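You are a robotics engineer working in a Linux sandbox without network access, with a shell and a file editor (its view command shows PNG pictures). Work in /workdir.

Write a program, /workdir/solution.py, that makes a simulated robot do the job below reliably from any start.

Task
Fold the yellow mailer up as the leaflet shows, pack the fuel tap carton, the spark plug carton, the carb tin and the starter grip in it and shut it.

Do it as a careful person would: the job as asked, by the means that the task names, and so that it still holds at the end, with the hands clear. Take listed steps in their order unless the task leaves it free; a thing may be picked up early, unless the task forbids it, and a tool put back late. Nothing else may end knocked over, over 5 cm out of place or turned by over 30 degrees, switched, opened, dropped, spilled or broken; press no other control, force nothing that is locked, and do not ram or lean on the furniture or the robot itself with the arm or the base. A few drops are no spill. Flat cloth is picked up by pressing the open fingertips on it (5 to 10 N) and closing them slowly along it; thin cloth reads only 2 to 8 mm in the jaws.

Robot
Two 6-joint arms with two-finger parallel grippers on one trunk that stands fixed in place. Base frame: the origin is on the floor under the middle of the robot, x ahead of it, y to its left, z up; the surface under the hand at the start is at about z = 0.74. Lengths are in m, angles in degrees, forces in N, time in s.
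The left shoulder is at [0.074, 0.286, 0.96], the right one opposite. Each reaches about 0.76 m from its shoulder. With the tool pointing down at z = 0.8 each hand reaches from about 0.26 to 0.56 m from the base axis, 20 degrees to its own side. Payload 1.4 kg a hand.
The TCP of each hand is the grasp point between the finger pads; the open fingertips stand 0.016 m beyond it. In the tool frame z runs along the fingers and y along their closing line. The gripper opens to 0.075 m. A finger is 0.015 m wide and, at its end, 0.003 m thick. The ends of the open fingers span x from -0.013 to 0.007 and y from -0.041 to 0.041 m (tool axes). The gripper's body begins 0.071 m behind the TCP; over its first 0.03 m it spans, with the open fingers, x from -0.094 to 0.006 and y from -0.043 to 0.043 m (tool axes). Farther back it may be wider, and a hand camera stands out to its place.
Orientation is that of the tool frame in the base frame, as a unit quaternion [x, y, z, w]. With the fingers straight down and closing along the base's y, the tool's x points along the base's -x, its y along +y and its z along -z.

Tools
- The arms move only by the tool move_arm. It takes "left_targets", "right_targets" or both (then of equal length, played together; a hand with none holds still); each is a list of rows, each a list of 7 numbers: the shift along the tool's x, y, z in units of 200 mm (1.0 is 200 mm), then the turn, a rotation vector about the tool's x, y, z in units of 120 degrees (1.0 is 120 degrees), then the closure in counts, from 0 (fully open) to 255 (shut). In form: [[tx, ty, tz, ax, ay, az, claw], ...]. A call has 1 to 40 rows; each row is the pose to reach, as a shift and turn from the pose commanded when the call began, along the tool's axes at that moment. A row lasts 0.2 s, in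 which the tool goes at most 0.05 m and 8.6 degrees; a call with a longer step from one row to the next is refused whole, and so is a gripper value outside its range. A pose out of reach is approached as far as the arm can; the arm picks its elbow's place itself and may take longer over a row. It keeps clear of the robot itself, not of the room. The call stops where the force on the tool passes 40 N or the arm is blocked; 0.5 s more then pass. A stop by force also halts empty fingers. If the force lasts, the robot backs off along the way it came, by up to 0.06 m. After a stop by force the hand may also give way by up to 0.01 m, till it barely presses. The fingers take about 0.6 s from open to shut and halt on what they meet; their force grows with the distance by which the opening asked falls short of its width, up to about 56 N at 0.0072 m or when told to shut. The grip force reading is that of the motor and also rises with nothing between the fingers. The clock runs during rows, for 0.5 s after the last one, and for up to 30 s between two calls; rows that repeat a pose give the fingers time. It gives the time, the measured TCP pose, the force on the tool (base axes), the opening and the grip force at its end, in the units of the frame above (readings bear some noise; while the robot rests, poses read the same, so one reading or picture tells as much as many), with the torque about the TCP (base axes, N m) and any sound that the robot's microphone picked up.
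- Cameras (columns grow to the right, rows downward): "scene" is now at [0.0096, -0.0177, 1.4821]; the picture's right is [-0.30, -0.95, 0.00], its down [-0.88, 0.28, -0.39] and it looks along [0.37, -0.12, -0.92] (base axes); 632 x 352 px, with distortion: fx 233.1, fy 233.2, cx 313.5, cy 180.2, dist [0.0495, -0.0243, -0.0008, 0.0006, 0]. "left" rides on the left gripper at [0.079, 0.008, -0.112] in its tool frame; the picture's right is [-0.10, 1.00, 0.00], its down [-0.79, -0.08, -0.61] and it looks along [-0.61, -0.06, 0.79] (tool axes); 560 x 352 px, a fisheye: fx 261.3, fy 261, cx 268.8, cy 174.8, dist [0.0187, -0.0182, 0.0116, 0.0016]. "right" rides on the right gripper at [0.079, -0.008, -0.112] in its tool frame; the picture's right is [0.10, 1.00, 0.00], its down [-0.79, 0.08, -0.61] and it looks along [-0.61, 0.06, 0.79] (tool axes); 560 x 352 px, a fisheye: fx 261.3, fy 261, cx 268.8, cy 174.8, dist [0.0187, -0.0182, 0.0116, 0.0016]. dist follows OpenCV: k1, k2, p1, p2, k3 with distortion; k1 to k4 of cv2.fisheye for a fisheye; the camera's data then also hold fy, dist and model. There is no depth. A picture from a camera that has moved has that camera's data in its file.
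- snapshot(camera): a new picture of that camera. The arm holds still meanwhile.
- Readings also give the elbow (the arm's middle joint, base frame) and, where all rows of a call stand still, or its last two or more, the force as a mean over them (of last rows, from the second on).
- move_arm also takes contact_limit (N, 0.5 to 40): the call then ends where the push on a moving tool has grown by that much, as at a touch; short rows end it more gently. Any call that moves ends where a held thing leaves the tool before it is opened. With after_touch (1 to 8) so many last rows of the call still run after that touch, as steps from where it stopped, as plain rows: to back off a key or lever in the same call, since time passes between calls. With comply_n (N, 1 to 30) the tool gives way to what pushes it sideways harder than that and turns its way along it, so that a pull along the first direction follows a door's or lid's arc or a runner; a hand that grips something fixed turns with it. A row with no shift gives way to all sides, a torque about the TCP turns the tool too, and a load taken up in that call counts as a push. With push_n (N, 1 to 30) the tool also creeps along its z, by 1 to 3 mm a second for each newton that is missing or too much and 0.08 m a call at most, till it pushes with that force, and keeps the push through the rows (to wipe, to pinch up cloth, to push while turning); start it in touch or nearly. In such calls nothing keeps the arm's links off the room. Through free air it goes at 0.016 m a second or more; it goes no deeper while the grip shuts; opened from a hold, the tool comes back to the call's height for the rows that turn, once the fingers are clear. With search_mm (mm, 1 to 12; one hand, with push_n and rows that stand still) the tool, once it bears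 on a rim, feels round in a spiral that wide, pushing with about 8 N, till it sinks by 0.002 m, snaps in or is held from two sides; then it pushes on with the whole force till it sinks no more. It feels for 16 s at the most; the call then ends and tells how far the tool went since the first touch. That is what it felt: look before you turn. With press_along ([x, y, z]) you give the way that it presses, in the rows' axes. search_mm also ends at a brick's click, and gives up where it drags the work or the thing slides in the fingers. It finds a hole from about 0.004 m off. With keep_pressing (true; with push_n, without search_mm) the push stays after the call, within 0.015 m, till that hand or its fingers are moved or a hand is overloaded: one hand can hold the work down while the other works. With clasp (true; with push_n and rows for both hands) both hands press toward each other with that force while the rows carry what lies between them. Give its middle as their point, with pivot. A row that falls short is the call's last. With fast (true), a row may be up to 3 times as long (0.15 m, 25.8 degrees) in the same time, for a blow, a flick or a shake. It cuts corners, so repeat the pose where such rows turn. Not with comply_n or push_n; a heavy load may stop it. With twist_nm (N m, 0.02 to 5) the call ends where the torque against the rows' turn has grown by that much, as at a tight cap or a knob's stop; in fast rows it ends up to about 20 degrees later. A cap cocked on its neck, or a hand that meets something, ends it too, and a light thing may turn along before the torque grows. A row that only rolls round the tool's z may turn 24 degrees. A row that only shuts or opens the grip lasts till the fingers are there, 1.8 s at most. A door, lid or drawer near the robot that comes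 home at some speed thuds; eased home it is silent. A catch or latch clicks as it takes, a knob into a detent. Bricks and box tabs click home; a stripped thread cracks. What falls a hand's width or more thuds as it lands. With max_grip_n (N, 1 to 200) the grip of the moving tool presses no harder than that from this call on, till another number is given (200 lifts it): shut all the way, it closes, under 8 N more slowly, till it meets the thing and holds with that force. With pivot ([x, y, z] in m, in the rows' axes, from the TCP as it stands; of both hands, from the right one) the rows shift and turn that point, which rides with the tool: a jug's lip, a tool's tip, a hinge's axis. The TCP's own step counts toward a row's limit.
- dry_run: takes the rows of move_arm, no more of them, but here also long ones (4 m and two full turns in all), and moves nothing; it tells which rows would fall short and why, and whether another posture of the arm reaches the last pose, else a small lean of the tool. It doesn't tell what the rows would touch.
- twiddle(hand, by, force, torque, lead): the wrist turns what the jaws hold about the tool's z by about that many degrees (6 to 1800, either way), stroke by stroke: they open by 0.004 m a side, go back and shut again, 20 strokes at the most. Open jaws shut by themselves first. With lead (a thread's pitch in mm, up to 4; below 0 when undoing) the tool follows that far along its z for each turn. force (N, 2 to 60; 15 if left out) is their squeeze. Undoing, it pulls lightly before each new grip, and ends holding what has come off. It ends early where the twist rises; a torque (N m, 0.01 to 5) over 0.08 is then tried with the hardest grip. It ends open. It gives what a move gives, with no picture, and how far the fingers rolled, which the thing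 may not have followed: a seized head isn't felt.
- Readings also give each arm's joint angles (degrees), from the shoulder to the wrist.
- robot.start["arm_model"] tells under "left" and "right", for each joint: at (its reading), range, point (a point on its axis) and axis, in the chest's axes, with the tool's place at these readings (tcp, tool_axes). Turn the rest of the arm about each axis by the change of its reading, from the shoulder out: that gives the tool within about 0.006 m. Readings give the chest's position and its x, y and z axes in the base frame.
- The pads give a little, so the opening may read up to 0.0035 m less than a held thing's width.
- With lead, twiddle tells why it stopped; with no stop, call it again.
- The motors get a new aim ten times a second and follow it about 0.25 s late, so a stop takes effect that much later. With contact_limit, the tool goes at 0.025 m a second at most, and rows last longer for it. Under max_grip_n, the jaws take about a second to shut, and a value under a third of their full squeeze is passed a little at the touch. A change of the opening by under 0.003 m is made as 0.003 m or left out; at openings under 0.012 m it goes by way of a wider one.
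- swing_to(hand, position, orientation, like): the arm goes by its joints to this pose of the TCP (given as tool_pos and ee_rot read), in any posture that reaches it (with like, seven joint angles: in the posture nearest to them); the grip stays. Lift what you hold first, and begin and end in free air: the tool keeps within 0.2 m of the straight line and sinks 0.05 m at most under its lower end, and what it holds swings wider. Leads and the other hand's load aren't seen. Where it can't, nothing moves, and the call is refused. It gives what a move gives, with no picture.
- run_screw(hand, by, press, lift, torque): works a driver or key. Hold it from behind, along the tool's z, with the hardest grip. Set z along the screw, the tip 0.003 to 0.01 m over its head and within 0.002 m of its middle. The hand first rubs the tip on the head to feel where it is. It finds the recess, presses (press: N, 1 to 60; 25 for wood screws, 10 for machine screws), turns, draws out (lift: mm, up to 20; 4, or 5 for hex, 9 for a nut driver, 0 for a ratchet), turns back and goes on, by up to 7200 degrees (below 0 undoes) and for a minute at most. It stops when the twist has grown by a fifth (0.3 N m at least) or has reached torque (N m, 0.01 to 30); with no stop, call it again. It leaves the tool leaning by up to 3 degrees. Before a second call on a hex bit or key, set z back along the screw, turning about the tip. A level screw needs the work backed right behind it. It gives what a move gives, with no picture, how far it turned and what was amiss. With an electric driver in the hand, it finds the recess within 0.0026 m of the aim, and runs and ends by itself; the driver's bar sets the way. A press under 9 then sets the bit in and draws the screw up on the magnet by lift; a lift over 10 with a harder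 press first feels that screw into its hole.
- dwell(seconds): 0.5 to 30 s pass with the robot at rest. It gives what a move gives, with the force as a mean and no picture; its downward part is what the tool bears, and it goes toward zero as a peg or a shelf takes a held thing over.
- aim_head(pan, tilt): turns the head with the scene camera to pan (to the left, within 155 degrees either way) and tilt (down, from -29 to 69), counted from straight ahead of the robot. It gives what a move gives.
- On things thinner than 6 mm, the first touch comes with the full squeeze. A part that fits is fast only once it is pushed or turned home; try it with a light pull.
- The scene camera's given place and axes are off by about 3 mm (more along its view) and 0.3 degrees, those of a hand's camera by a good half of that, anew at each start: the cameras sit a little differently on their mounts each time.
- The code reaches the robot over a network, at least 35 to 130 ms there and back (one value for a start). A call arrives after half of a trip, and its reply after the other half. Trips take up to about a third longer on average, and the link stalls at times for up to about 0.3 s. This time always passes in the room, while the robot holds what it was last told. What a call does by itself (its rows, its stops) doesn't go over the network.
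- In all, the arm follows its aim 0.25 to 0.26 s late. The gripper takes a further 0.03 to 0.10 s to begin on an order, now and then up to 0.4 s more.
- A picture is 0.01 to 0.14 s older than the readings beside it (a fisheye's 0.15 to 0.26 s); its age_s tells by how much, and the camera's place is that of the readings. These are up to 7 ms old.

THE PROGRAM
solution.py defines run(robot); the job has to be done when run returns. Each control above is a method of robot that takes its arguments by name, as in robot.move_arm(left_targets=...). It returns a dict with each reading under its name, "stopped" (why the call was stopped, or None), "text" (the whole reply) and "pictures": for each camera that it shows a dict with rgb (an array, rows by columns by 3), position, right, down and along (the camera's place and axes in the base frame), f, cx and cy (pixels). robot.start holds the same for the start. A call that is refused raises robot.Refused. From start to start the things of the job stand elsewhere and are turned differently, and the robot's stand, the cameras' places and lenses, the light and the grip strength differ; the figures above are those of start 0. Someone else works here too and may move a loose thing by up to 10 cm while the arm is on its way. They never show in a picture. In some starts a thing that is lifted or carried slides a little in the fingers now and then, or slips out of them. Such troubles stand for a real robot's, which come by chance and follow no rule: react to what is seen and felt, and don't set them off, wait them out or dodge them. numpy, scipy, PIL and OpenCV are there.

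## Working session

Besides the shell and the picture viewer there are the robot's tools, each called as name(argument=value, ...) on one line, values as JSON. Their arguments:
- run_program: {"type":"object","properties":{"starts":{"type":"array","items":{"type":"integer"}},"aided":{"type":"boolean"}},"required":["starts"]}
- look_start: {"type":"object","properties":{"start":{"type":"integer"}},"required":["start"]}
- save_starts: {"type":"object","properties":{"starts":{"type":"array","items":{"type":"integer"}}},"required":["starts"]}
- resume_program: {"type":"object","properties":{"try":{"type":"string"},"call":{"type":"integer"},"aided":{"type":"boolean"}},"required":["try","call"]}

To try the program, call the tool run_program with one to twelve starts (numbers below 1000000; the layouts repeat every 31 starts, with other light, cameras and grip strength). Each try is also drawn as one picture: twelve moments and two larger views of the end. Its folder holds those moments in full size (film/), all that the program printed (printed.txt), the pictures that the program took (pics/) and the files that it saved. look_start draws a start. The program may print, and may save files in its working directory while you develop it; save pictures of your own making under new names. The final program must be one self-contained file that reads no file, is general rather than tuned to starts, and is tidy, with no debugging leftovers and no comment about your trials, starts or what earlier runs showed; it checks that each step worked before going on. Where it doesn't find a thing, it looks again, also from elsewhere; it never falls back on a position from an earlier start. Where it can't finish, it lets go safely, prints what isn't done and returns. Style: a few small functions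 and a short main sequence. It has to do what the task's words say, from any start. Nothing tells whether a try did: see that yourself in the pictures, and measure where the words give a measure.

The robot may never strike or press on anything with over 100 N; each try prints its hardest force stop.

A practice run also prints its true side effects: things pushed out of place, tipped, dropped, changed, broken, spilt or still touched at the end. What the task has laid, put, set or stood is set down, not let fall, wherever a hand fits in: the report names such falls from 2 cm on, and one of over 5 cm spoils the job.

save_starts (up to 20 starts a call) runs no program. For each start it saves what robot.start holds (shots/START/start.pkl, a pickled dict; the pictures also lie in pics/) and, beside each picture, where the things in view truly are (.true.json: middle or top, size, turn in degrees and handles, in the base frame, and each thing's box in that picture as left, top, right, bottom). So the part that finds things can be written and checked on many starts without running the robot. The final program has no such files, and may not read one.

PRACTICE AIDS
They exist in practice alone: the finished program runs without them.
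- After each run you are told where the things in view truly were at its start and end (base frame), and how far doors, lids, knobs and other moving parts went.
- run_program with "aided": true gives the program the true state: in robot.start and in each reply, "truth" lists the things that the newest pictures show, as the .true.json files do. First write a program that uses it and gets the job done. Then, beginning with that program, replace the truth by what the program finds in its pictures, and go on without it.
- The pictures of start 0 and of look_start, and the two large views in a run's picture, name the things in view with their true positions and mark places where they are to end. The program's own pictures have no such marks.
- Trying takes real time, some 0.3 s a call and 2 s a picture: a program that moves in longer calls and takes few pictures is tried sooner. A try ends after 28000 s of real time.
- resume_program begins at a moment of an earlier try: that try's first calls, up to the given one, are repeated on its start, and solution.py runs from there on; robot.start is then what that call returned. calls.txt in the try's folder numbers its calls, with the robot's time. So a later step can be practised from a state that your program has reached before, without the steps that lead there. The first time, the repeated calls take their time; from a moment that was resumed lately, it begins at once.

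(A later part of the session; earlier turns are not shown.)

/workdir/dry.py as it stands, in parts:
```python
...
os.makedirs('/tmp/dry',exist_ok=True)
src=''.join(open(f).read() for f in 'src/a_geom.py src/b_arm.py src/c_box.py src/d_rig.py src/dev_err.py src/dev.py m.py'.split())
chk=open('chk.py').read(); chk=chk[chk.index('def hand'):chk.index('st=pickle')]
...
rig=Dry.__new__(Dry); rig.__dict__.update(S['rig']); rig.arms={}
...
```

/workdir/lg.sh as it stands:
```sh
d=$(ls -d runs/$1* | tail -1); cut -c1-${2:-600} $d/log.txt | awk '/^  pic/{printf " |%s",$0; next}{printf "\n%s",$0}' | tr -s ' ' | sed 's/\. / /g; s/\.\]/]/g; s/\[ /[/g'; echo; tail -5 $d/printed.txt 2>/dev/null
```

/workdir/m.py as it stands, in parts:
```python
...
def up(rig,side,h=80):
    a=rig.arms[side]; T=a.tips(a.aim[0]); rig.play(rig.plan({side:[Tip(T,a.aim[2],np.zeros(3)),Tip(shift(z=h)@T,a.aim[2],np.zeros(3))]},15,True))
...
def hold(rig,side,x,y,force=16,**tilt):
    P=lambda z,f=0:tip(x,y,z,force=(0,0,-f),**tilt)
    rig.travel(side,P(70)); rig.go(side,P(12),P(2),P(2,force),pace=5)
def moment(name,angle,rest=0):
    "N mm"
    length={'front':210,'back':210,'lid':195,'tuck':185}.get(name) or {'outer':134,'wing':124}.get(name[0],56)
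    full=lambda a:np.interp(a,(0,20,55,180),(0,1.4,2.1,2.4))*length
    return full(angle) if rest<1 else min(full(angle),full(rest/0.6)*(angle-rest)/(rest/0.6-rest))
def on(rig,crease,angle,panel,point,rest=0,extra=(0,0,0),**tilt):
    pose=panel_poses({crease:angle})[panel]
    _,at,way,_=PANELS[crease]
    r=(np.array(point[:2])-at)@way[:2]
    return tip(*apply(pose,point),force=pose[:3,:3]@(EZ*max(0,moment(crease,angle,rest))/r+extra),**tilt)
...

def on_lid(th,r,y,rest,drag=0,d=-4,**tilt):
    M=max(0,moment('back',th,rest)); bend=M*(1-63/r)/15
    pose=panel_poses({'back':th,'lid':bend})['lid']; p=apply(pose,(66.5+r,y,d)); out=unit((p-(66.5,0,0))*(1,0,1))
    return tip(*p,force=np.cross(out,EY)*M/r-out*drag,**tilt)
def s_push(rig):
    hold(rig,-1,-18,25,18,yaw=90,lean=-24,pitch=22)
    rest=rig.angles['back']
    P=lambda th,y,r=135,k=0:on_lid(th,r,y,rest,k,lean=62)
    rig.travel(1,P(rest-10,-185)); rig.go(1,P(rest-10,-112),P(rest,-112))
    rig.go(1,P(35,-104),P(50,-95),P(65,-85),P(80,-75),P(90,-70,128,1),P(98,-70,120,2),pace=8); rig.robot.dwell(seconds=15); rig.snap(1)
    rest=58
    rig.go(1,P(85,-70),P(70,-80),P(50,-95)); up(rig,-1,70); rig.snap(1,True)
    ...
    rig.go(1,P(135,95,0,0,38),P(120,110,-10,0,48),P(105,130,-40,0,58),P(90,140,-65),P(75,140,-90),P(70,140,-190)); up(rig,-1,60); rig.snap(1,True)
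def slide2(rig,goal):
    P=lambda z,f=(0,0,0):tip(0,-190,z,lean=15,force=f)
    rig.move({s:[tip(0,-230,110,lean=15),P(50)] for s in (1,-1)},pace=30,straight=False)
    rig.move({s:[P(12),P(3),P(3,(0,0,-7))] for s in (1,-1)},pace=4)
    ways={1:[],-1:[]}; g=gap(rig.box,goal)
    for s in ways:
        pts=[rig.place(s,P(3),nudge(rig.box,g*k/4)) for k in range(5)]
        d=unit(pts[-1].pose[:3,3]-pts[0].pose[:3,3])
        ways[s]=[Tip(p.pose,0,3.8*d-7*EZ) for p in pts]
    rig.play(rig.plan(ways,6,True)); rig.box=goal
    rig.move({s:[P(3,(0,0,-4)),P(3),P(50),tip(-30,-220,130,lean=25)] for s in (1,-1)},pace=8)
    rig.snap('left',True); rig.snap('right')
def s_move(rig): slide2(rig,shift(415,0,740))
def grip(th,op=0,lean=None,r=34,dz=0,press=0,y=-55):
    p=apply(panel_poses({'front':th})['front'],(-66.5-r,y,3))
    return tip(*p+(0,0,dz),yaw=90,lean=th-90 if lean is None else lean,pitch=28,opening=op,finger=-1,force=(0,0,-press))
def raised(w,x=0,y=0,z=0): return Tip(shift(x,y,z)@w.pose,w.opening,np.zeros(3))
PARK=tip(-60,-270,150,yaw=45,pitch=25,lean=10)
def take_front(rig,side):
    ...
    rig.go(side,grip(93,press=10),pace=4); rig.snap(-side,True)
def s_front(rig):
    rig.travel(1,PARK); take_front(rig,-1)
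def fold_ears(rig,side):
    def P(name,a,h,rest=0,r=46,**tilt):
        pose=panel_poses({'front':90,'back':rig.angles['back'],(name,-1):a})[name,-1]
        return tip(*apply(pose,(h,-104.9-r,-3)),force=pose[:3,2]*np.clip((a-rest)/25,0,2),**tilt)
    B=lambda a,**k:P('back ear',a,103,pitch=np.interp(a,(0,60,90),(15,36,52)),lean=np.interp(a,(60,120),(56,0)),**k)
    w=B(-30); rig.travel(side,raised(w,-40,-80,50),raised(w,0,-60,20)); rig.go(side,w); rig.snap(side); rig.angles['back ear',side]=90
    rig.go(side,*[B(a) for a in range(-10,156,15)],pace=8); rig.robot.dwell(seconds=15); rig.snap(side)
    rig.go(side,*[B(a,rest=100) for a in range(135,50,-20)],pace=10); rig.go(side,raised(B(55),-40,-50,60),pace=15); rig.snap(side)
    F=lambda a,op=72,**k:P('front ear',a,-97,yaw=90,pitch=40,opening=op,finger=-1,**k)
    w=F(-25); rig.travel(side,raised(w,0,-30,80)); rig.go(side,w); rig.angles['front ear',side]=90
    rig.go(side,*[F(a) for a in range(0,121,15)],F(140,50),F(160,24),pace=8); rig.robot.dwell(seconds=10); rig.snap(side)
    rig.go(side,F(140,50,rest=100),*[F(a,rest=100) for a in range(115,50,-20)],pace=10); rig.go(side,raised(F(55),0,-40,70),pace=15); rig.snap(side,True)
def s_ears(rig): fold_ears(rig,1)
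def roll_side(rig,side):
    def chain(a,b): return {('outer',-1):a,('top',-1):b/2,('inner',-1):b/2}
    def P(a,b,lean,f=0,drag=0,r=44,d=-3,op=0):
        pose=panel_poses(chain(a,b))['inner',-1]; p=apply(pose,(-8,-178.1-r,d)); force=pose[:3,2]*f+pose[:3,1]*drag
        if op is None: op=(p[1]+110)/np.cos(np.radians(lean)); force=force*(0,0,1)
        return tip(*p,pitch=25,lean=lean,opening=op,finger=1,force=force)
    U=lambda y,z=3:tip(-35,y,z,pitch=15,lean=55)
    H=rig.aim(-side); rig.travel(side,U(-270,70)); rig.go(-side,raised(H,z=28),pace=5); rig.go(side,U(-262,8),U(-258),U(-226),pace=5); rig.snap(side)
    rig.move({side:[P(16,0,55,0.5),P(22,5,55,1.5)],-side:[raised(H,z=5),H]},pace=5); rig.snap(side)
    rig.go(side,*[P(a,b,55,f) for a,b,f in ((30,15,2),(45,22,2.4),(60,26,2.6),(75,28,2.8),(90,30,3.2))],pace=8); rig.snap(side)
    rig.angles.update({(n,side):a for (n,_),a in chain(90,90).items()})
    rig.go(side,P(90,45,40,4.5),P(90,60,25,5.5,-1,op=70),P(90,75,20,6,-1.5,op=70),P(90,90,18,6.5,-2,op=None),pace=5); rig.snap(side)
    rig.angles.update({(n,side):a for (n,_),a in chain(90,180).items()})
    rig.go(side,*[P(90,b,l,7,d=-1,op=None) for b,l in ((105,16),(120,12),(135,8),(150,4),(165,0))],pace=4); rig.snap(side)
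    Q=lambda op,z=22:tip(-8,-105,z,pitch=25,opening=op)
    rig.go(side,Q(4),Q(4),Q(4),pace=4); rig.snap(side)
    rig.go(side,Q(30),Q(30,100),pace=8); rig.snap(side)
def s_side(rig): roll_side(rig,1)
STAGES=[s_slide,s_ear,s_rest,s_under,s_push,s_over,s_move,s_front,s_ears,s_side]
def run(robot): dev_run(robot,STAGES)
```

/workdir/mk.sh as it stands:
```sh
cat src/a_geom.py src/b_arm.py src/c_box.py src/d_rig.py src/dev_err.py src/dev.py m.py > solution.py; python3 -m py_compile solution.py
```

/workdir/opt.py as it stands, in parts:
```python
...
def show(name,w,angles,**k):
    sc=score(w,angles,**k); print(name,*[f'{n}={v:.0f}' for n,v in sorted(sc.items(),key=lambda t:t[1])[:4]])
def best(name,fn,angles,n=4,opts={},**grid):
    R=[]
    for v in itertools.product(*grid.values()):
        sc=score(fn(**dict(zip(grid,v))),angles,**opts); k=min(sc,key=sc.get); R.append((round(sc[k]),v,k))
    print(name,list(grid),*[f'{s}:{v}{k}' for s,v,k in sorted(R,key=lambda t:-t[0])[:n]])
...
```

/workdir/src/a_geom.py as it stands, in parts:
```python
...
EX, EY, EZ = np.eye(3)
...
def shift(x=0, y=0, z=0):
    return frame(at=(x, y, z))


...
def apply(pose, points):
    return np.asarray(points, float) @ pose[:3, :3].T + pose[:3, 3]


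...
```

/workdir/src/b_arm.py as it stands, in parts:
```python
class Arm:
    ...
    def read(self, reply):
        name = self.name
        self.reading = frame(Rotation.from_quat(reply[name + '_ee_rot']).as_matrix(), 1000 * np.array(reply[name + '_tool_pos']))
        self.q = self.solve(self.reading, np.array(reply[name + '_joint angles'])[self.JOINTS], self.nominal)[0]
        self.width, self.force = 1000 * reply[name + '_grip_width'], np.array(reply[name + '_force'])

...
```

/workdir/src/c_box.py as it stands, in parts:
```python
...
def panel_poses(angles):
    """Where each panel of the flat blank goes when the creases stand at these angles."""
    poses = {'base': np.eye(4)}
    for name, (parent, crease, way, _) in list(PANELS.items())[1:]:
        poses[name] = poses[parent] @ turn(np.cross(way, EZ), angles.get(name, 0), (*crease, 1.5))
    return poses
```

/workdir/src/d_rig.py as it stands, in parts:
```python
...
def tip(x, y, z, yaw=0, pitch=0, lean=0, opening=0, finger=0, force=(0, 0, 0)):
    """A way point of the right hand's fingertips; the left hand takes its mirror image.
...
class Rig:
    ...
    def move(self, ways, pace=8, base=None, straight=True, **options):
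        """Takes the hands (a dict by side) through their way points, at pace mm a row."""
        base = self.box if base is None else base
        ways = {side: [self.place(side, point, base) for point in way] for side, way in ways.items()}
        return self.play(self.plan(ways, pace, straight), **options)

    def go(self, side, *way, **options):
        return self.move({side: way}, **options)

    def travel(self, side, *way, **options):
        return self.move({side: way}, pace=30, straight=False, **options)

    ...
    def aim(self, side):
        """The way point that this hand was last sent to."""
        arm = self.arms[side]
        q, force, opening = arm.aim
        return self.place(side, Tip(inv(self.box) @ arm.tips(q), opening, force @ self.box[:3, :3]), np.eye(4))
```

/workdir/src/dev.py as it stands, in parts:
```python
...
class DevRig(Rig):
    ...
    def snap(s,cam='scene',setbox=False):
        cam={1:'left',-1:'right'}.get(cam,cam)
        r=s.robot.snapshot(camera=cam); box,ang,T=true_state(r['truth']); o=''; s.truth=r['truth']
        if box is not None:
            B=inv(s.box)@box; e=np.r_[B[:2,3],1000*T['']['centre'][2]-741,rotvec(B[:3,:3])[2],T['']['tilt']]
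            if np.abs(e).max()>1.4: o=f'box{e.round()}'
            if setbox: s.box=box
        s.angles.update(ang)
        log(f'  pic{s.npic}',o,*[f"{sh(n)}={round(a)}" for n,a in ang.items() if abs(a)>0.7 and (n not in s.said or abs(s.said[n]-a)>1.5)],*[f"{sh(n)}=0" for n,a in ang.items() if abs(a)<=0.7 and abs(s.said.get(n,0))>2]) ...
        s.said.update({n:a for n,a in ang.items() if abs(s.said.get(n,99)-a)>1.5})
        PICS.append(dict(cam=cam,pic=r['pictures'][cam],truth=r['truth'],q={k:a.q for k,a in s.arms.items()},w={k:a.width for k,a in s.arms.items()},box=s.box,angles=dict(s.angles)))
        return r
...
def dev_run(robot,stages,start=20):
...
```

View /workdir/v/a.png

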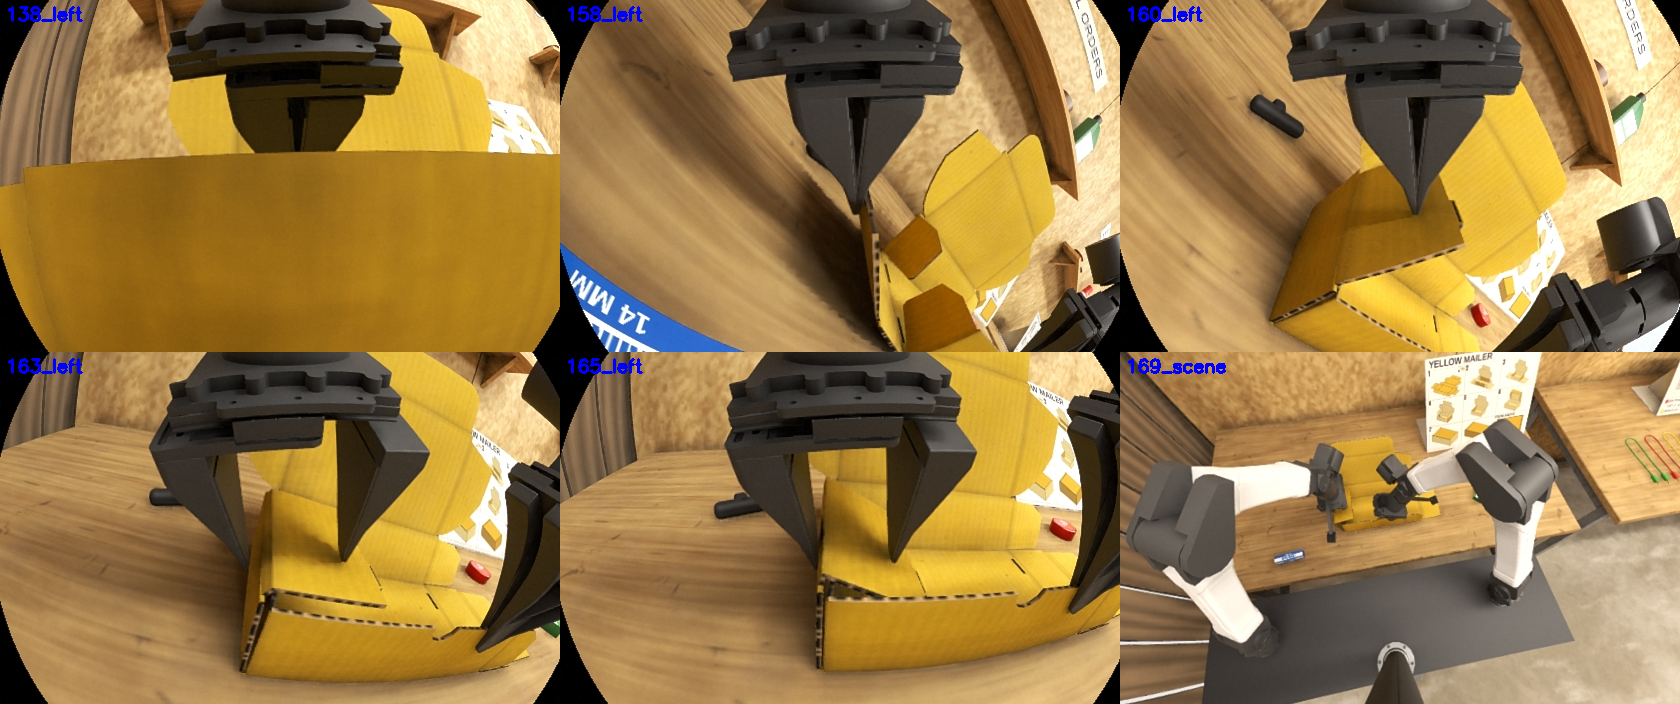

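```bash
cd /workdir
python3 - <<'E'
s=open('m.py').read()
a=s.index("def s_side")
s=s[:a]+'''def sail(rig,back,lid,r,y,d,force=0,**tilt):
    pose=panel_poses({'back':back,'lid':lid})['lid' if r>63 else 'back']
    return tip(*apply(pose,(66.5+r,y,d)),force=pose[:3,2]*force,**tilt)
def s_exp(rig):
    side=1
    A=lambda b,l,f=0,d=5:sail(rig,b,l,170,-70,d,-f,pitch=55,lean=10)
    rig.travel(side,raised(A(72,13),-50,-30,0)); rig.snap(side)
    for b,l,f in ((62,5,.8),(52,-3,1.3)):
        rig.go(side,A(72,13),A(b,l,f)); rig.robot.dwell(seconds=3); rig.snap(side); rig.go(side,raised(A(72,13),-50,-30,0)); rig.snap(side)
    N=lambda b,f=0,y=-92:sail(rig,b,0,50,y,-4,f,pitch=-3,lean=60)
    rig.travel(side,tip(20,-230,130,lean=40,pitch=20),raised(N(50,y=-200),0,0,20)); rig.go(side,N(50)); rig.snap(side)
    for b,f in ((85,2.5),(94,5)):
        rig.go(side,N(70,1),N(b,f),pace=4); rig.robot.dwell(seconds=8); rig.snap(side); rig.go(side,N(60),pace=4); rig.snap(side)
    rig.go(side,N(60,y=-200)); rig.robot.dwell(seconds=20); rig.snap(side)
    rig.travel(side,tip(20,-240,110,lean=50,pitch=10))
'''+s[a:].replace("s_ears,s_side","s_ears,s_exp,s_side")
open('m.py','w').write(s)
s=open('src/dev.py').read()
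s=s.replace("abs(s.said[n]-a)>1.5","abs(s.said[n]-a)>0.9").replace("abs(s.said.get(n,99)-a)>1.5","abs(s.said.get(n,99)-a)>0.9")
open('src/dev.py','w').write(s)
E
python3 dry.py 039 9 | head -22; sh mk.sh
```

```text
== s_exp
L[  42. -100.  168.] 19  
L[135. -70. 157.] 14   L:lid=-1f@13 L:tuck=-1f@13
L[  42. -100.  168.] 13   L:tuck=-1f@2 L:lid=-1f@0 L:Lw=5f@2
L[173. -70. 134.] 19   L:tuck=-1b@18 L:lid=-1f@18 L:Lw=-1b@18
L[  42. -100.  168.] 18   L:tuck=-1f@6 L:lid=-1f@2 L:Lw=-1f@0
L[ 103. -200.   56.] 26  lim5
L[103. -92.  36.] 14   L:Lw=9b@13
L[ 76. -92.  51.] 9   L:back=-1f@8 L:Lw=-1b@6 L:LBe=-1f@8 L:lid=1f@6
L[ 96. -92.  42.] 6   L:back=-1f@2 L:Lw=-1b@4 L:LBe=-1f@0 L:lid=0f@0
L[ 68. -92.  52.] 9   L:Lw=-1f@6 L:LBe=-1f@6 L:back=-1f@6 L:lid=1f@6
L[ 96. -92.  42.] 8   L:back=-1f@0 L:LBe=-1f@0 L:Lw=-1f@2 L:lid=0f@2
L[  96. -200.   42.] 14   L:Lw=3b@0 L:LBe=3f@0 L:back=3f@0
L[  20. -240.  110.] 11  
== s_side
L[ -35. -270.   70.] 3  
R[-77. -61.  64.] 8   R:front=-1f@0
L[ -35. -226.    3.] 22   L:Li=-1f@20
L[  -8. -214.   44.] R[-77. -61.  36.] 16   R:front=-1f@15 L:Li=2f@0
L[ -8. -88. 112.] 22  
L[ -8. -85.  66.] 16   L:Lo=1f@15 L:Lt=3f@15 L:Li=6f@15
L[ -8. -99.  24.] 14   L:Lo=0f@13 L:Lt=0f@13 L:LFe=6f@13
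```

resume_program(try="runs/039_start20", call=111, aided=true)

```text
start 20: the program ran to its end; ended at 459 s after 47 calls; force stops 0; side effects: kit mailer front is still touched; picture: runs/040_start20/film.png
truly, at the start (base frame, m): yellow mailer middle [0.411, -0.061, 0.741], turned -89.0 degrees; fuel tap carton middle [0.423, -0.414, 0.751], turned -45.0 degrees; yellow mailer inside top [0.415, -0.061, 0.743], turned -89.0 degrees; spark plug carton middle [0.306, 0.289, 0.751], turned 96.0 degrees; carb tin middle [0.548, -0.286, 0.749], turned -132.0 degrees; starter grip middle [0.581, 0.199, 0.749], turned 118.0 degrees; yellow mailer left front ear middle [0.312, 0.072, 0.741], turned to -0.0 degrees (shut 90.0, open 0.0); yellow mailer front wall middle [0.313, -0.063, 0.741], turned to 0.0 degrees (shut 90.0, open 0.0); yellow mailer left outer wall middle [0.409, 0.079, 0.741], turned to 0.0 degrees (shut 90.0, open 0.0); yellow mailer left wall top middle [0.408, 0.114, 0.741], turned to 0.0 degrees (shut 90.0, open 0.0); yellow mailer left inner wall middle [0.408, 0.148, 0.741], turned to 0.0 degrees (shut 90.0, open 0.0); yellow mailer right front ear middle [0.316, -0.198, 0.741], turned to -0.0 degrees (shut 90.0, open 0.0); yellow mailer right outer wall middle [0.413, -0.201, 0.741], turned to 0.0 degrees (shut 90.0, open 0.0); yellow mailer right wall top middle [0.414, -0.236, 0.741], turned to 0.0 degrees (shut 90.0, open 0.0); yellow mailer left back ear middle [0.506, 0.075, 0.741], turned to 0.0 degrees (shut 90.0, open 0.0); yellow mailer right inner wall middle [0.414, -0.27, 0.741], turned to 0.0 degrees (shut 90.0, open 0.0)
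truly, at the end (base frame, m): yellow mailer middle [0.431, -0.005, 0.741], turned -91.0 degrees; fuel tap carton middle [0.423, -0.414, 0.751], turned -45.0 degrees; yellow mailer inside top [0.435, -0.005, 0.743], turned -91.0 degrees; spark plug carton middle [0.306, 0.289, 0.751], turned 96.0 degrees; carb tin middle [0.548, -0.286, 0.749], turned -132.0 degrees; starter grip middle [0.581, 0.199, 0.749], turned 118.0 degrees; yellow mailer left inner wall middle [0.434, 0.118, 0.814], turned to 63.7 degrees (shut 90.0, open 0.0); yellow mailer front wall middle [0.363, -0.004, 0.773], turned to 86.9 degrees (shut 90.0, open 0.0); yellow mailer left wall top middle [0.434, 0.144, 0.794], turned to 32.2 degrees (shut 90.0, open 0.0); yellow mailer right front ear middle [0.36, -0.138, 0.772], turned to 0.1 degrees (shut 90.0, open 0.0); yellow mailer left front ear middle [0.395, 0.101, 0.773], turned to 90.0 degrees (shut 90.0, open 0.0); yellow mailer left outer wall middle [0.434, 0.123, 0.766], turned to 50.5 degrees (shut 90.0, open 0.0); yellow mailer left lid wing middle [0.503, 0.114, 0.87], turned to 5.2 degrees (shut 90.0, open 0.0); yellow mailer left back ear middle [0.474, 0.1, 0.776], turned to 87.3 degrees (shut 90.0, open 0.0); yellow mailer right outer wall middle [0.428, -0.145, 0.742], turned to 0.1 degrees (shut 90.0, open 0.0); yellow mailer right wall top middle [0.427, -0.18, 0.742], turned to -0.1 degrees (shut 90.0, open 0.0)
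truly, parts that move: yellow mailer left front ear turns from 90 (shut) to 0 (open) degrees: -0 at the start, -0 to 165.6 on the way, 90 at the end; yellow mailer front wall turns from 90 (shut) to 0 (open) degrees: 0 at the start, 0 to 87.3 on the way, 86.9 at the end; yellow mailer left outer wall turns from 90 (shut) to 0 (open) degrees: 0 at the start, 0 to 90.7 on the way, 50.5 at the end; yellow mailer left wall top turns from 90 (shut) to 0 (open) degrees: 0 at the start, -0.1 to 63.8 on the way, 32.2 at the end; yellow mailer left inner wall turns from 90 (shut) to 0 (open) degrees: 0 at the start, 0 to 122.7 on the way, 63.7 at the end; yellow mailer right front ear turns from 90 (shut) to 0 (open) degrees: -0 at the start, -0 to 0.1 on the way, 0.1 at the end; yellow mailer right outer wall turns from 90 (shut) to 0 (open) degrees: 0 at the start, 0 to 0.1 on the way, 0.1 at the end; yellow mailer right wall top turns from 90 (shut) to 0 (open) degrees: 0 at the start, -0.1 to 0 on the way, -0.1 at the end
```

```bash
cd /workdir; sh lg.sh 040
```

```text
 | pic0 
114 L [135 -70 157] e [0.7 -0.3 2 ] F [-4 -1.4 0.8] w 0.0 | pic1 lid=10 back=59
117 L [42 -100 168] e [0.1 0.6 -1 ] F [1.1 1.4 -0.5] w 0.0 | pic2 back=64
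119 L [173 -70 134] e [-1.3 -1 -3.5] F [-2.5 -0.5 -0.3] w 0.0 | pic3 lid=8 back=45
122 L [42 -100 168] e [1.8 0.3 0.6] F [2.1 0.7 -0.8] w 0.0 | pic4 back=60
125 L [103 -92 36] e [-0.4 -1.7 -3.3] F [2.3 0.2 -0.1] w 0.0 | pic5 
127 L [76 -92 51] e [-4.2 0.9 -2.1] F [-2.5 0.4 1.2] w 0.0 | pic6 Lw=5 back=92 lid=10
130 L [96 -92 42] e [0.1 1.1 1.4] F [-1.6 -0 0.6] w 0.0 | pic7 back=84
132 L [68 -92 52] e [-5.6 0.9 -4 ] F [6 -1.2 -0.4] w 0.0 | pic8 box[-5 3 1 2 0] back=92
135 L [96 -92 42] e [-0.4 0.8 1.8] F [-4.4 0.6 1.4] w 0.0 | pic9 box[-5 3 0 2 0] back=84
137 L [96 -200 42] e [-2.3 2 -1 ] F [-1.4 0.4 0.5] w 0.0 | pic10 box[-5 3 0 2 0] RBe=-6
== stage 9 s_exp done at call 141
143 R [-77 -61 64] e [2.9 5.3 2 ] F [-2.2 -1.3 0.8] w 2.7
144 L [-35 -226 3] e [0.7 -5 -1.7] F [-0.2 -2.4 0.7] w 0.0 | pic11 box[-7 -1 12 1 10] front=79 back=80
146 L [-8 -214 44] e [0.3 0.9 0.5] F [-0.3 0.3 -1.7] w 0.0
146 R [-77 -61 36] e [8.7 0.2 5.3] F [0.2 0.5 11.8] w 2.7 | pic12 box[5 -8 0 -1 0] Li=8 front=87 Lt=9 Lo=17 back=78
148 L [-8 -88 112] e [-4.2 1.4 -1 ] F [-1 -3 0.5] w 0.0 | pic13 box[5 -8 0 -1 0] Li=9 Lt=11 Lo=91
150 L [-8 -85 66] e [-8 1.4 -5.2] F [-1 0.2 4.2] w 53.6 | pic14 box[5 -8 0 -1 0] Lt=64 Li=29 Lo=88 LBe=95
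152 L [-8 -99 24] e [-5.9 8 7.8] F [-3.2 -1.6 6.8] w 24.1 | pic15 box[5 -8 0 -1 0] LFe=91 Li=110 Lt=47 LBe=89 back=80
154 L [-8 -105 22] e [-5.3 7.2 9.1] F [-2.7 0.1 4.6] w 10.1 | pic16 box[5 -8 0 -1 0] LFe=90 Li=123 Lo=90 Lt=54 back=82
156 L [-8 -105 100] e [-1.1 -0.1 -2.5] F [1 -0.4 -1.4] w 29.6 | pic17 box[5 -8 0 -1 0] Li=64 Lt=32 Lo=50 LBe=87
== stage 10 s_side done at call 158
```

```bash
cd /workdir
python3 - <<'E'
s=open('m.py').read()
a=s.index("def roll_side")
s=s[:a]+'''def chain(a,t,i): return {('outer',-1):a,('top',-1):t,('inner',-1):i}
def on_chain(a,t,i,lean,f=0,drag=0,r=44,d=-3,op=0,press=0):
    pose=panel_poses(chain(a,t,i))['inner',-1]; p=apply(pose,(-8,-178.1-r,d)); force=pose[:3,2]*f+pose[:3,1]*drag
    if op is None: op=(p[1]+110)/np.cos(np.radians(lean)); force=force*(0,0,1)
    return tip(*p,pitch=25,lean=lean,opening=op,finger=1,force=force-press*EZ)
def expect(rig,side,*angles): rig.angles.update({(n,side):a for (n,_),a in chain(*angles).items()})
def raise_side(rig,side):
    P=on_chain; U=lambda y,z=3:tip(-35,y,z,pitch=15,lean=55)
    H=rig.aim(-side); rig.travel(side,U(-270,70)); rig.go(-side,raised(H,z=28),pace=5); rig.go(side,U(-262,8),U(-258),U(-228),pace=5)
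    rig.move({side:[P(16,0,0,55,0.5),P(22,3,3,55,1.5)],-side:[raised(H,z=5),H]},pace=5); rig.snap(side,True)
    rig.go(side,*[P(a,b,b,55,f) for a,b,f in ((30,7,2),(45,9,2.4),(60,10,2.6),(75,10,2.8),(90,11,3))],pace=8); rig.snap(side)
    rig.go(side,P(70,6,6,55,1),P(50,4,4,55),P(36,4,4,55),pace=10); expect(rig,side,48,5,5)
    rig.go(side,raised(P(36,4,4,55),0,-30,60),pace=15); rig.snap(side)
def nudge_back(rig,side):
    def N(b,y=-108,f=0):
        pose=panel_poses({'back':b,'lid':13})['lid']
        return tip(*apply(pose,(66.5+140,y,-4)),lean=62,pitch=-6,force=pose[:3,2]*f)
    rig.travel(side,N(58,-200)); rig.go(side,N(58),N(80),N(96,f=0.8)); rig.robot.dwell(seconds=5); rig.snap(side)
    rig.go(side,N(76),N(74,-200),pace=6); rig.angles['back']=84; rig.snap(side)
def roll_side(rig,side):
    P=on_chain
    w=P(38,4,4,55); rig.travel(side,raised(w,0,-30,50)); rig.go(side,w)
    rig.go(side,*[P(a,b,b,55,f) for a,b,f in ((50,5,0.5),(62,7,1.5),(75,9,2.5),(90,12,3.2))],pace=8); rig.snap(side)
    expect(rig,side,90,70,20)
    rig.go(side,P(90,27,18,40,4.5),P(90,40,20,25,5.5,-1,op=36),P(90,55,22,12,6,-1.5,op=38),P(90,68,22,0,6,-2,op=38),pace=5); rig.snap(side)
    rig.go(side,P(90,90,5,-3,6,-3,op=38,press=16),pace=4); rig.robot.dwell(seconds=2); rig.snap(side)
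    rig.go(side,P(90,72,15,-3,6,-2,op=38),P(90,72,15,-3,6,-2,op=66),P(90,78,22,16,6.5,-2,op=None),pace=5); rig.snap(side)
    expect(rig,side,90,90,90)
    rig.go(side,*[P(90,88,b-88,l,7,d=-1,op=None) for b,l in ((110,16),(122,12),(135,8),(150,4),(165,0))],pace=4); rig.snap(side)
    Q=lambda op,z=22,f=0:tip(-8,-105,z,pitch=25,opening=op,force=(0,0,-f))
    rig.go(side,Q(10,f=6),Q(8,f=8),Q(5,f=8),Q(5,f=8),pace=4); rig.snap(side)
    rig.go(side,Q(5),Q(30),Q(30),pace=8); rig.snap(side); rig.go(side,Q(30,100),pace=8); rig.snap(side)
def s_raise(rig): raise_side(rig,1)
def s_nudge(rig): nudge_back(rig,1)
def s_side(rig): roll_side(rig,1)
STAGES=[s_slide,s_ear,s_rest,s_under,s_push,s_over,s_move,s_front,s_ears,s_raise,s_nudge,s_side]
def run(robot): dev_run(robot,STAGES)
'''
open('m.py','w').write(s)
E
python3 dry.py 039 9 ; sh mk.sh
```

```text
== s_raise
L[ -35. -270.   70.] 16  
R[-77. -61.  64.] 8   R:front=-1f@0
L[ -35. -228.    3.] 21   L:Li=-1f@20
L[  -8. -214.   45.] R[-77. -61.  36.] 16   R:front=-1f@15 L:Li=2f@0
L[ -8. -95. 114.] 20  
L[  -8. -199.   70.] 13  
L[  -8. -229.  130.] 5  
== s_nudge
TROUBLE the left hand cannot reach [556. 203. 866.]
```

```bash
cd /workdir; cat > t.py <<'E'
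exec(open('opt.py').read())
BOX=shift(432,0,740)
H=tip(-66,-55,36,yaw=90,pitch=28)
for b,bb,y in ((58,70,-200),(58,70,-125),(94,92,-125)):
  A={'back':bb,'lid':13,'front':88,('outer',-1):48,('top',-1):5,('inner',-1):5}
  def N(**t):
        pose=panel_poses({'back':b,'lid':13})['lid']
        return tip(*apply(pose,(66.5+140,y,-4)),**t)
  best('n',N,A,n=6,opts=dict(other=H,skip=[('wing',-1),'lid']),yaw=(0,30,60),pitch=(0,10,20,35,50),lean=(20,35,50,65))
E
python3 t.py
```

```text
n ['yaw', 'pitch', 'lean'] 70:(0, 20, 35)Ri:f 69:(0, 20, 50)j4r 69:(30, 35, 35)Ri:f 68:(30, 35, 20)Ri:f 67:(30, 50, 35)Ri:f 64:(30, 50, 20)Ri:f
n ['yaw', 'pitch', 'lean'] 38:(0, 10, 65)Rw:b 35:(60, 50, 35)Rw:b 33:(0, 10, 50)Rw:b 33:(30, 35, 50)Rw:b 32:(0, 10, 35)Rw:b 31:(0, 20, 65)Ri:c
n ['yaw', 'pitch', 'lean'] 44:(60, 50, 35)Rw:b 43:(0, 0, 35)tuck:b 43:(0, 0, 50)Rw:b 43:(0, 20, 50)Rw:b 43:(30, 20, 35)Rw:b 43:(30, 35, 50)Rw:b
```

```bash
cd /workdir; python3 - <<'E'
s=open('m.py').read()
s=s.replace("def N(b,y=-108,f=0):","def N(b,y=-128,f=0):").replace("(66.5+140,y,-4)),lean=62,pitch=-6,force","(66.5+140,y,-9)),yaw=45,lean=42,pitch=42,force").replace("N(58,-200)); rig.go(side,N(58),N(80),N(96,f=0.8))","N(70,-230),N(60,-185)); rig.go(side,N(60),N(80),N(96,f=0.8))").replace("N(76),N(74,-200)","N(76),N(74,-190)")
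open('m.py','w').write(s)
E
python3 dry.py 039 9 | tail -n +9 ; sh mk.sh
```

```text
== s_nudge
L[ 131. -185.  127.] 14  
L[  45. -128.  140.] 20   L:Lw=-1f@12
L[  98. -190.  138.] 20   L:Lw=-1f@8
== s_side
L[  -8. -227.  123.] 10  
L[  -8. -197.   73.] 8  
L[ -8. -93. 113.] 17   L:Li=-1f@4
L[ -8. -77.  72.] 14 near[ 22. 103.] 
L[ -8. -76.  66.] 17 near[ 16. 101.]  L:Li=-1f@16 L:Lt=3f@16
L[ -8. -84.  55.] 22 near[ 16. 100.]  L:Li=-1f@21 L:Lo=1f@21 L:Lt=3f@0
L[ -8. -99.  23.] 11   L:Lo=0f@10 L:Lt=0f@10
L[  -8. -105.   22.] 9   L:LFe=-1f@4 L:Li=-1f@6 L:Lt=-1f@8 L:Lo=-1f@8 L:LBe=4f@8
L[  -8. -105.   22.] 6   L:LFe=-1f@0 L:Lt=-1f@0 L:Lo=-1f@0 L:Li=-0f@0 L:LBe=4f@0
L[  -8. -105.  100.] 10   L:LFe=4f@0
```

resume_program(try="runs/039_start20", call=111, aided=true)

```text
start 20: the program ran to its end; ended at 418 s after 38 calls; force stops 0; side effects: kit mailer front is still touched; kit mailer left inner is still touched; picture: runs/041_start20/film.png
truly, at the start (base frame, m): yellow mailer middle [0.411, -0.061, 0.741], turned -89.0 degrees; fuel tap carton middle [0.423, -0.414, 0.751], turned -45.0 degrees; yellow mailer inside top [0.415, -0.061, 0.743], turned -89.0 degrees; spark plug carton middle [0.306, 0.289, 0.751], turned 96.0 degrees; carb tin middle [0.548, -0.286, 0.749], turned -132.0 degrees; starter grip middle [0.581, 0.199, 0.749], turned 118.0 degrees; yellow mailer left front ear middle [0.312, 0.072, 0.741], turned to -0.0 degrees (shut 90.0, open 0.0); yellow mailer front wall middle [0.313, -0.063, 0.741], turned to 0.0 degrees (shut 90.0, open 0.0); yellow mailer left outer wall middle [0.409, 0.079, 0.741], turned to 0.0 degrees (shut 90.0, open 0.0); yellow mailer left wall top middle [0.408, 0.114, 0.741], turned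 to 0.0 degrees (shut 90.0, open 0.0); yellow mailer left inner wall middle [0.408, 0.148, 0.741], turned to 0.0 degrees (shut 90.0, open 0.0); yellow mailer right front ear middle [0.316, -0.198, 0.741], turned to -0.0 degrees (shut 90.0, open 0.0); yellow mailer right outer wall middle [0.413, -0.201, 0.741], turned to 0.0 degrees (shut 90.0, open 0.0); yellow mailer right wall top middle [0.414, -0.236, 0.741], turned to 0.0 degrees (shut 90.0, open 0.0); yellow mailer left back ear middle [0.506, 0.075, 0.741], turned to 0.0 degrees (shut 90.0, open 0.0); yellow mailer right inner wall middle [0.414, -0.27, 0.741], turned to 0.0 degrees (shut 90.0, open 0.0)
truly, at the end (base frame, m): yellow mailer middle [0.433, -0.01, 0.741], turned -92.0 degrees; fuel tap carton middle [0.423, -0.414, 0.751], turned -45.0 degrees; yellow mailer inside top [0.437, -0.01, 0.743], turned -92.0 degrees; spark plug carton middle [0.306, 0.289, 0.751], turned 96.0 degrees; carb tin middle [0.548, -0.286, 0.749], turned -132.0 degrees; starter grip middle [0.581, 0.199, 0.749], turned 118.0 degrees; yellow mailer left inner wall middle [0.437, 0.123, 0.83], turned to 42.7 degrees (shut 90.0, open 0.0); yellow mailer left wall top middle [0.438, 0.134, 0.798], turned to 12.4 degrees (shut 90.0, open 0.0); yellow mailer front wall middle [0.365, -0.008, 0.773], turned to 86.4 degrees (shut 90.0, open 0.0); yellow mailer right front ear middle [0.36, -0.143, 0.772], turned to 0.1 degrees (shut 90.0, open 0.0); yellow mailer left front ear middle [0.398, 0.091, 0.774], turned to 99.0 degrees (shut 90.0, open 0.0); yellow mailer left outer wall middle [0.437, 0.115, 0.768], turned to 57.1 degrees (shut 90.0, open 0.0); yellow mailer left back ear middle [0.486, 0.093, 0.78], turned to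 91.4 degrees (shut 90.0, open 0.0); yellow mailer left lid wing middle [0.517, 0.095, 0.87], turned to 63.5 degrees (shut 90.0, open 0.0); yellow mailer right outer wall middle [0.429, -0.15, 0.742], turned to 0.0 degrees (shut 90.0, open 0.0); yellow mailer right wall top middle [0.427, -0.185, 0.742], turned to -0.1 degrees (shut 90.0, open 0.0)
truly, parts that move: yellow mailer left front ear turns from 90 (shut) to 0 (open) degrees: -0 at the start, -0 to 112.1 on the way, 99 at the end; yellow mailer front wall turns from 90 (shut) to 0 (open) degrees: 0 at the start, 0 to 87 on the way, 86.4 at the end; yellow mailer left outer wall turns from 90 (shut) to 0 (open) degrees: 0 at the start, 0 to 91.4 on the way, 57.1 at the end; yellow mailer left wall top turns from 90 (shut) to 0 (open) degrees: 0 at the start, -0.1 to 27.2 on the way, 12.4 at the end; yellow mailer left inner wall turns from 90 (shut) to 0 (open) degrees: 0 at the start, 0 to 79.6 on the way, 42.7 at the end; yellow mailer right front ear turns from 90 (shut) to 0 (open) degrees: -0 at the start, -0 to 0.1 on the way, 0.1 at the end; yellow mailer right outer wall turns from 90 (shut) to 0 (open) degrees: 0 at the start, 0 to 0.1 on the way, 0 at the end; yellow mailer right wall top turns from 90 (shut) to 0 (open) degrees: 0 at the start, -0.1 to 0 on the way, -0.1 at the end
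```

```bash
cd /workdir; sh lg.sh 041
```

```text
113 R [-77 -61 64] e [4.9 4.2 0.6] F [0.2 0.2 0.2] w 2.7
114 L [-35 -228 3] e [-0 -2.5 -1.8] F [0.4 -0.6 -0.5] w 0.0
115 L [-8 -214 45] e [-0.2 -0.6 -0.1] F [-0.4 -1.3 0.2] w 0.0
115 R [-77 -61 36] e [9.4 0.5 5.1] F [-1.3 -2.3 12.8] w 2.9 | pic0 box[7 -9 0 -2 0] Li=8 Lt=9 Lo=16 back=72
117 L [-8 -95 114] e [-2.7 2.7 0.5] F [0.2 -1.8 3.2] w 0.0 | pic1 Li=10 Lt=11 Lo=91
119 L [-8 -199 70] e [-0.3 0.8 -0.7] F [-0.6 0.8 0.8] w 0.0
120 L [-8 -229 130] e [-0.3 0.9 -4.4] F [0.1 0.5 -0.9] w 0.0 | pic2 Li=1 Lt=1 Lo=44 lid=12
== stage 9 s_raise done at call 122
124 L [45 -128 140] e [0.2 -0.6 -2.6] F [2 -0.6 0.3] w 0.0 | pic3 Lw=10 lid=14 back=92
127 L [98 -190 138] e [0.6 1.3 1.4] F [-1.8 0.5 -0.4] w 0.0 | pic4 Lw=9 back=89
== stage 10 s_nudge done at call 129
131 L [-8 -197 73] e [1.1 -0.4 0.7] F [-0 -0.9 1.8] w 0.0
132 L [-8 -93 113] e [2 -6.9 -5 ] F [-0 -3.6 0.7] w 0.0 | pic5 box[2 -1 0 0 0] Li=5 Lt=7 Lo=91 Lw=99 back=68 lid=11
 near [18.1 112.5]
134 L [-8 -77 72] e [-2.2 2 3.8] F [-0.4 -2.6 6.8] w 39.0 | pic6 box[2 -1 0 0 0] Li=76 Lt=11 LFe=112 LBe=94 Lw=61 back=67
 near [12.2 110.8]
136 L [-8 -76 66] e [-4.8 3.6 3 ] F [-1.7 -1.7 24.3] w 39.0 | pic7 box[2 -1 0 0 0] Li=78 Lt=14 back=68
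 near [12.5 110.5]
139 L [-8 -84 55] e [1.1 -53.4 -14.4] F [0.7 -7.7 5.2] w 54.9 | pic8 box[2 -1 0 0 0] Li=65 Lt=23 Lo=23 LFe=99 LBe=91 Lw=60
141 L [-8 -99 23] e [0.5 -56.7 -0.7] F [0.7 -10.3 5.1] w 23.2 | pic9 box[1 -3 0 0 0] Li=70 Lt=25 Lo=10 back=70
143 L [-8 -105 22] e [-2.5 -58.3 -10.6] F [2.8 -8.2 4.1] w 6.7 | pic10 box[0 -4 0 0 0] Li=78 Lt=27 Lo=0
145 L [-8 -105 22] e [-1.2 -47.7 -3.5] F [0.4 -7.3 0.5] w 30.6 | pic11 box[0 -4 0 0 0] Li=72 Lt=23 Lo=7
147 L [-8 -105 100] e [-1.5 -8.7 -5.8] F [-2.6 -2.8 -0.3] w 30.0 | pic12 box[0 -4 0 0 0] Li=43 Lt=12 Lo=57 Lw=64
== stage 11 s_side done at call 149
```

```bash
cd /workdir
python3 - <<'E'
s=open('m.py').read()
a=s.index("def s_push"); b=s.index("def slide2")
s=s[:a]+'''PUSH1=((35,110,-104),(50,108,-95,1),(65,100,-85,2.5),(80,95,-75,3),(95,90,-70,3),(108,88,-70,2))
def s_push(rig):
    hold(rig,-1,-18,25,18,yaw=90,lean=-24,pitch=22)
    rest=rig.angles['back']
    P=lambda th,r,y,k=0:on_lid(th,r,y,rest,k,lean=62,pitch=-4)
    rig.travel(1,P(rest-10,110,-185)); rig.go(1,P(rest-10,110,-122),P(rest,110,-115))
    for p in PUSH1: rig.go(1,P(*p),pace=8); rig.snap(1)
    rig.robot.dwell(seconds=10); rig.snap(1)
    rest=64
    rig.go(1,P(92,90,-70),P(76,95,-80),P(54,110,-95)); up(rig,-1,70); rig.snap(1,True)
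PUSH2=((80,135,-60,.5),(92,125,-50,1.5),(104,112,-40,2.5,62),(116,100,-30,3.5,56),(128,90,-15,4,45),(138,82,-5,3.5,38),(146,78,0,2,33))
def s_over(rig):
    rig.travel(-1,tip(0,-210,120,lean=22))
    hold(rig,-1,20,-170,20,lean=22)
    rest=rig.angles['back']
    P=lambda th,r,y,k=0,lean=66,pitch=-8:on_lid(th,r,y,rest,k,lean=lean,pitch=pitch)
    rig.go(1,P(rest-10,135,-70),P(rest,135,-65))
    for p in PUSH2: rig.go(1,P(*p),pace=6); rig.snap(1)
    rig.robot.dwell(seconds=30); rig.snap(1)
    rest=90
    rig.go(1,P(135,86,-5,0,40),P(120,100,-25,0,54),P(105,115,-40,0,62),P(90,130,-65),P(75,130,-90),P(70,130,-190)); up(rig,-1,60); rig.snap(1,True)
'''+s[b:]
s=s.replace("press=0,y=-55)","press=0,y=-66)")
a=s.index("def s_front"); b=s.index("def fold_ears")
s=s[:a]+'''def s_front(rig):
    rig.travel(1,PARK); take_front(rig,-1)
def swap(rig,side):
    w=grip(88,40,dz=0); w=tip(-67.5,-66,35,yaw=90,pitch=28,opening=36)
    rig.travel(side,raised(w,-15,-60,90),raised(w,0,-10,55)); rig.go(side,w,w._replace(opening=0),w._replace(opening=0),pace=8)
    H=rig.aim(-side); H=raised(H)._replace(opening=36)
    rig.move({side:[grip(93,press=10)],-side:[H]},pace=4); rig.go(-side,raised(H,0,-10,55),pace=10); rig.travel(-side,PARK); rig.snap(-side,True)
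'''+s[b:]
a=s.index("def nudge_back"); b=s.index("def roll_side")
s=s[:a]+'''def nudge_back(rig,side):
    N=lambda x,y=-135:tip(x,y,122,yaw=45,lean=42,pitch=42)
    rig.travel(side,N(110,-230),N(128,-185)); rig.go(side,N(128),N(95),N(74),pace=5); rig.robot.dwell(seconds=3); rig.snap(side)
    rig.go(side,N(95),N(100,-190),pace=6); rig.angles['back']=84; rig.snap(side)
'''+s[b:]
a=s.index("def s_raise")
s=s[:a]+'''def s_swap(rig): swap(rig,1)
def s_ears2(rig): fold_ears(rig,-1)
def s_raise(rig): raise_side(rig,-1)
def s_nudge(rig): nudge_back(rig,-1)
def s_side(rig): roll_side(rig,-1)
STAGES=[s_slide,s_ear,s_rest,s_under,s_push,s_over,s_move,s_front,s_ears,s_swap,s_ears2,s_raise,s_nudge,s_side]
def run(robot): dev_run(robot,STAGES)
'''
open('m.py','w').write(s)
E
cat > t.py <<'E'
exec(open('opt.py').read()); s=open('m.py').read(); exec(s[s.index('def moment'):s.index('def on(')]); exec(s[s.index('def on_lid'):s.index('def slide2')])
BOX=shift(333,10,740)
H=tip(-18,25,2,yaw=90,lean=-24,pitch=22)
for th,r,y,*k in PUSH1:
    A=dict(back=th,lid=moment('back',th)*(1-63/r)/15,front=30)
    show(str(th),on_lid(th,r,y,22,lean=62,pitch=-4),A,other=H,h0=30,hands=['left']); show('   holder',H,A,h0=30,hands=['right'])
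H=tip(20,-170,2,lean=22)
for th,r,y,k,*l in PUSH2:
    A=dict(back=th,lid=moment('back',th,62)*(1-63/r)/15,front=30)
    show(str(th),on_lid(th,r,y,62,lean=(l+[66])[0],pitch=-8),A,other=H,h0=30,hands=['left']); show('   holder',H,A,h0=30,hands=['right'])
E
python3 t.py; python3 dry.py 039 9 "rig.angles.update(back=76,lid=6)"
```

```text
35 Rw:f=2 lid:f=28 j4l=42 RBe:f=52
   holder base:f=21 front:b=28 standr=29 RFe:c=43
50 Rw:f=2 lid:f=20 j4l=42 tuck:b=50
   holder base:f=21 front:b=28 standr=29 RFe:c=43
65 Rw:b=-6 lid:f=10 j4l=42 tuck:b=42
   holder base:f=21 front:b=28 standr=29 RFe:c=43
80 Rw:b=-1 lid:f=3 tuck:b=36 back:f=38
   holder base:f=21 front:b=28 standr=29 RFe:c=43
95 Rw:f=4 lid:f=7 back:f=33 RBe:b=34
   holder base:f=21 front:b=28 standr=29 RFe:c=43
108 Rw:f=5 lid:f=8 back:f=30 RBe:b=31
   holder tuck:wr=9 base:f=21 lid:b=26 front:b=28
80 Rw:b=3 lid:f=4 tuck:b=23 j4l=34
   holder Rw:b=9 RBe:f=12 Ri:f=26 Rt:f=29
92 Rw:b=4 lid:f=6 tuck:b=28 j4l=34
   holder RBe:f=7 Rw:b=9 Ri:f=26 Rt:f=29
104 Rw:c=3 lid:f=7 j4l=42 tuck:b=43
   holder RBe:f=6 Rw:b=8 Ri:f=26 Rt:f=29
116 Rw:c=8 lid:f=10 tuck:c=25 RBe:b=39
   holder RBe:f=5 Rw:b=6 Ri:f=26 Rt:f=29
128 Rw:c=13 lid:f=16 tuck:c=16 back:f=36
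   holder RBe:f=6 Rw:b=23 Ri:f=26 Rt:f=29
138 lid:f=20 tuck:c=27 Rw:c=27 back:f=32
   holder RBe:f=7 Ri:f=26 Rt:f=29 Ro:f=32
146 lid:f=23 back:f=31 Rw:b=46 tuck:c=47
   holder RBe:f=11 Ri:f=26 Rt:f=29 Ro:f=32
== s_swap
L[-68. -76.  90.] 7  
L[-68. -66.  35.] 9 near[ 14. 135.]  L:front=-1f@8
L[-63. -66.  35.] R[-77. -61.  36.] 10 near[ 14. 135.]  R:front=-1f@0 L:front=-1f@9
R[-77. -71.  91.] 6 near[ 17. 139.] 
R[ -60. -270.  150.] 8  
== s_ears2
R[ 101. -202.   50.] 13  
R[ 101. -142.   30.] 8   R:RBe=2f@7
R[ 53. -65.  43.] 33   R:RBe=-1f@24 R:front=13c@32
R[  41. -135.   45.] 17   R:RBe=-1f@6
R[   1. -185.  105.] 6  
R[-126. -175.  112.] 19  
R[-126. -145.   32.] 11  
R[-59. -63.  32.] 23   R:RFe=-1f@18 R:front=-1f@22
R[ -67. -135.   32.] 9   R:RFe=-1f@2
R[ -67. -175.  102.] 6  
== s_raise
R[ -35. -270.   70.] 16  
L[-63. -66.  63.] 8   L:front=-1f@0
R[ -35. -228.    3.] 22   R:Ri=-1f@20
R[  -8. -214.   45.] L[-63. -66.  35.] 16   L:front=-1f@12 R:Ri=2f@0
R[ -8. -95. 114.] 20  
R[  -8. -199.   70.] 13  
R[  -8. -229.  130.] 5  
== s_nudge
R[ 128. -185.  122.] 14  
R[  74. -135.  122.] 22   R:Rw=-1f@20
R[ 100. -190.  122.] 14   R:Rw=-1f@2
== s_side
R[  -8. -227.  123.] 10  
R[  -8. -197.   73.] 8  
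R[ -8. -93. 113.] 17   R:Ri=-1f@4
R[ -8. -77.  72.] 14  
R[ -8. -76.  66.] 17 near[ 21. 106.]  R:Ri=-1f@16 R:Rt=3f@16
R[ -8. -84.  55.] 22 near[ 22. 104.]  R:Ri=-1f@21 R:Ro=1f@21 R:Rt=3f@0 R:RFe=4f@21
R[ -8. -99.  23.] 11   R:Ro=0f@10 R:Rt=0f@10 R:RFe=4f@10
R[  -8. -105.   22.] 9   R:Ri=-1f@6 R:Rt=-1f@8 R:Ro=-1f@8 R:RFe=1f@8 R:RBe=4f@8
R[  -8. -105.   22.] 6   R:Rt=-1f@0 R:Ro=-1f@0 R:Ri=-0f@0 R:RFe=1f@0 R:RBe=4f@0
R[  -8. -105.  100.] 10  
```

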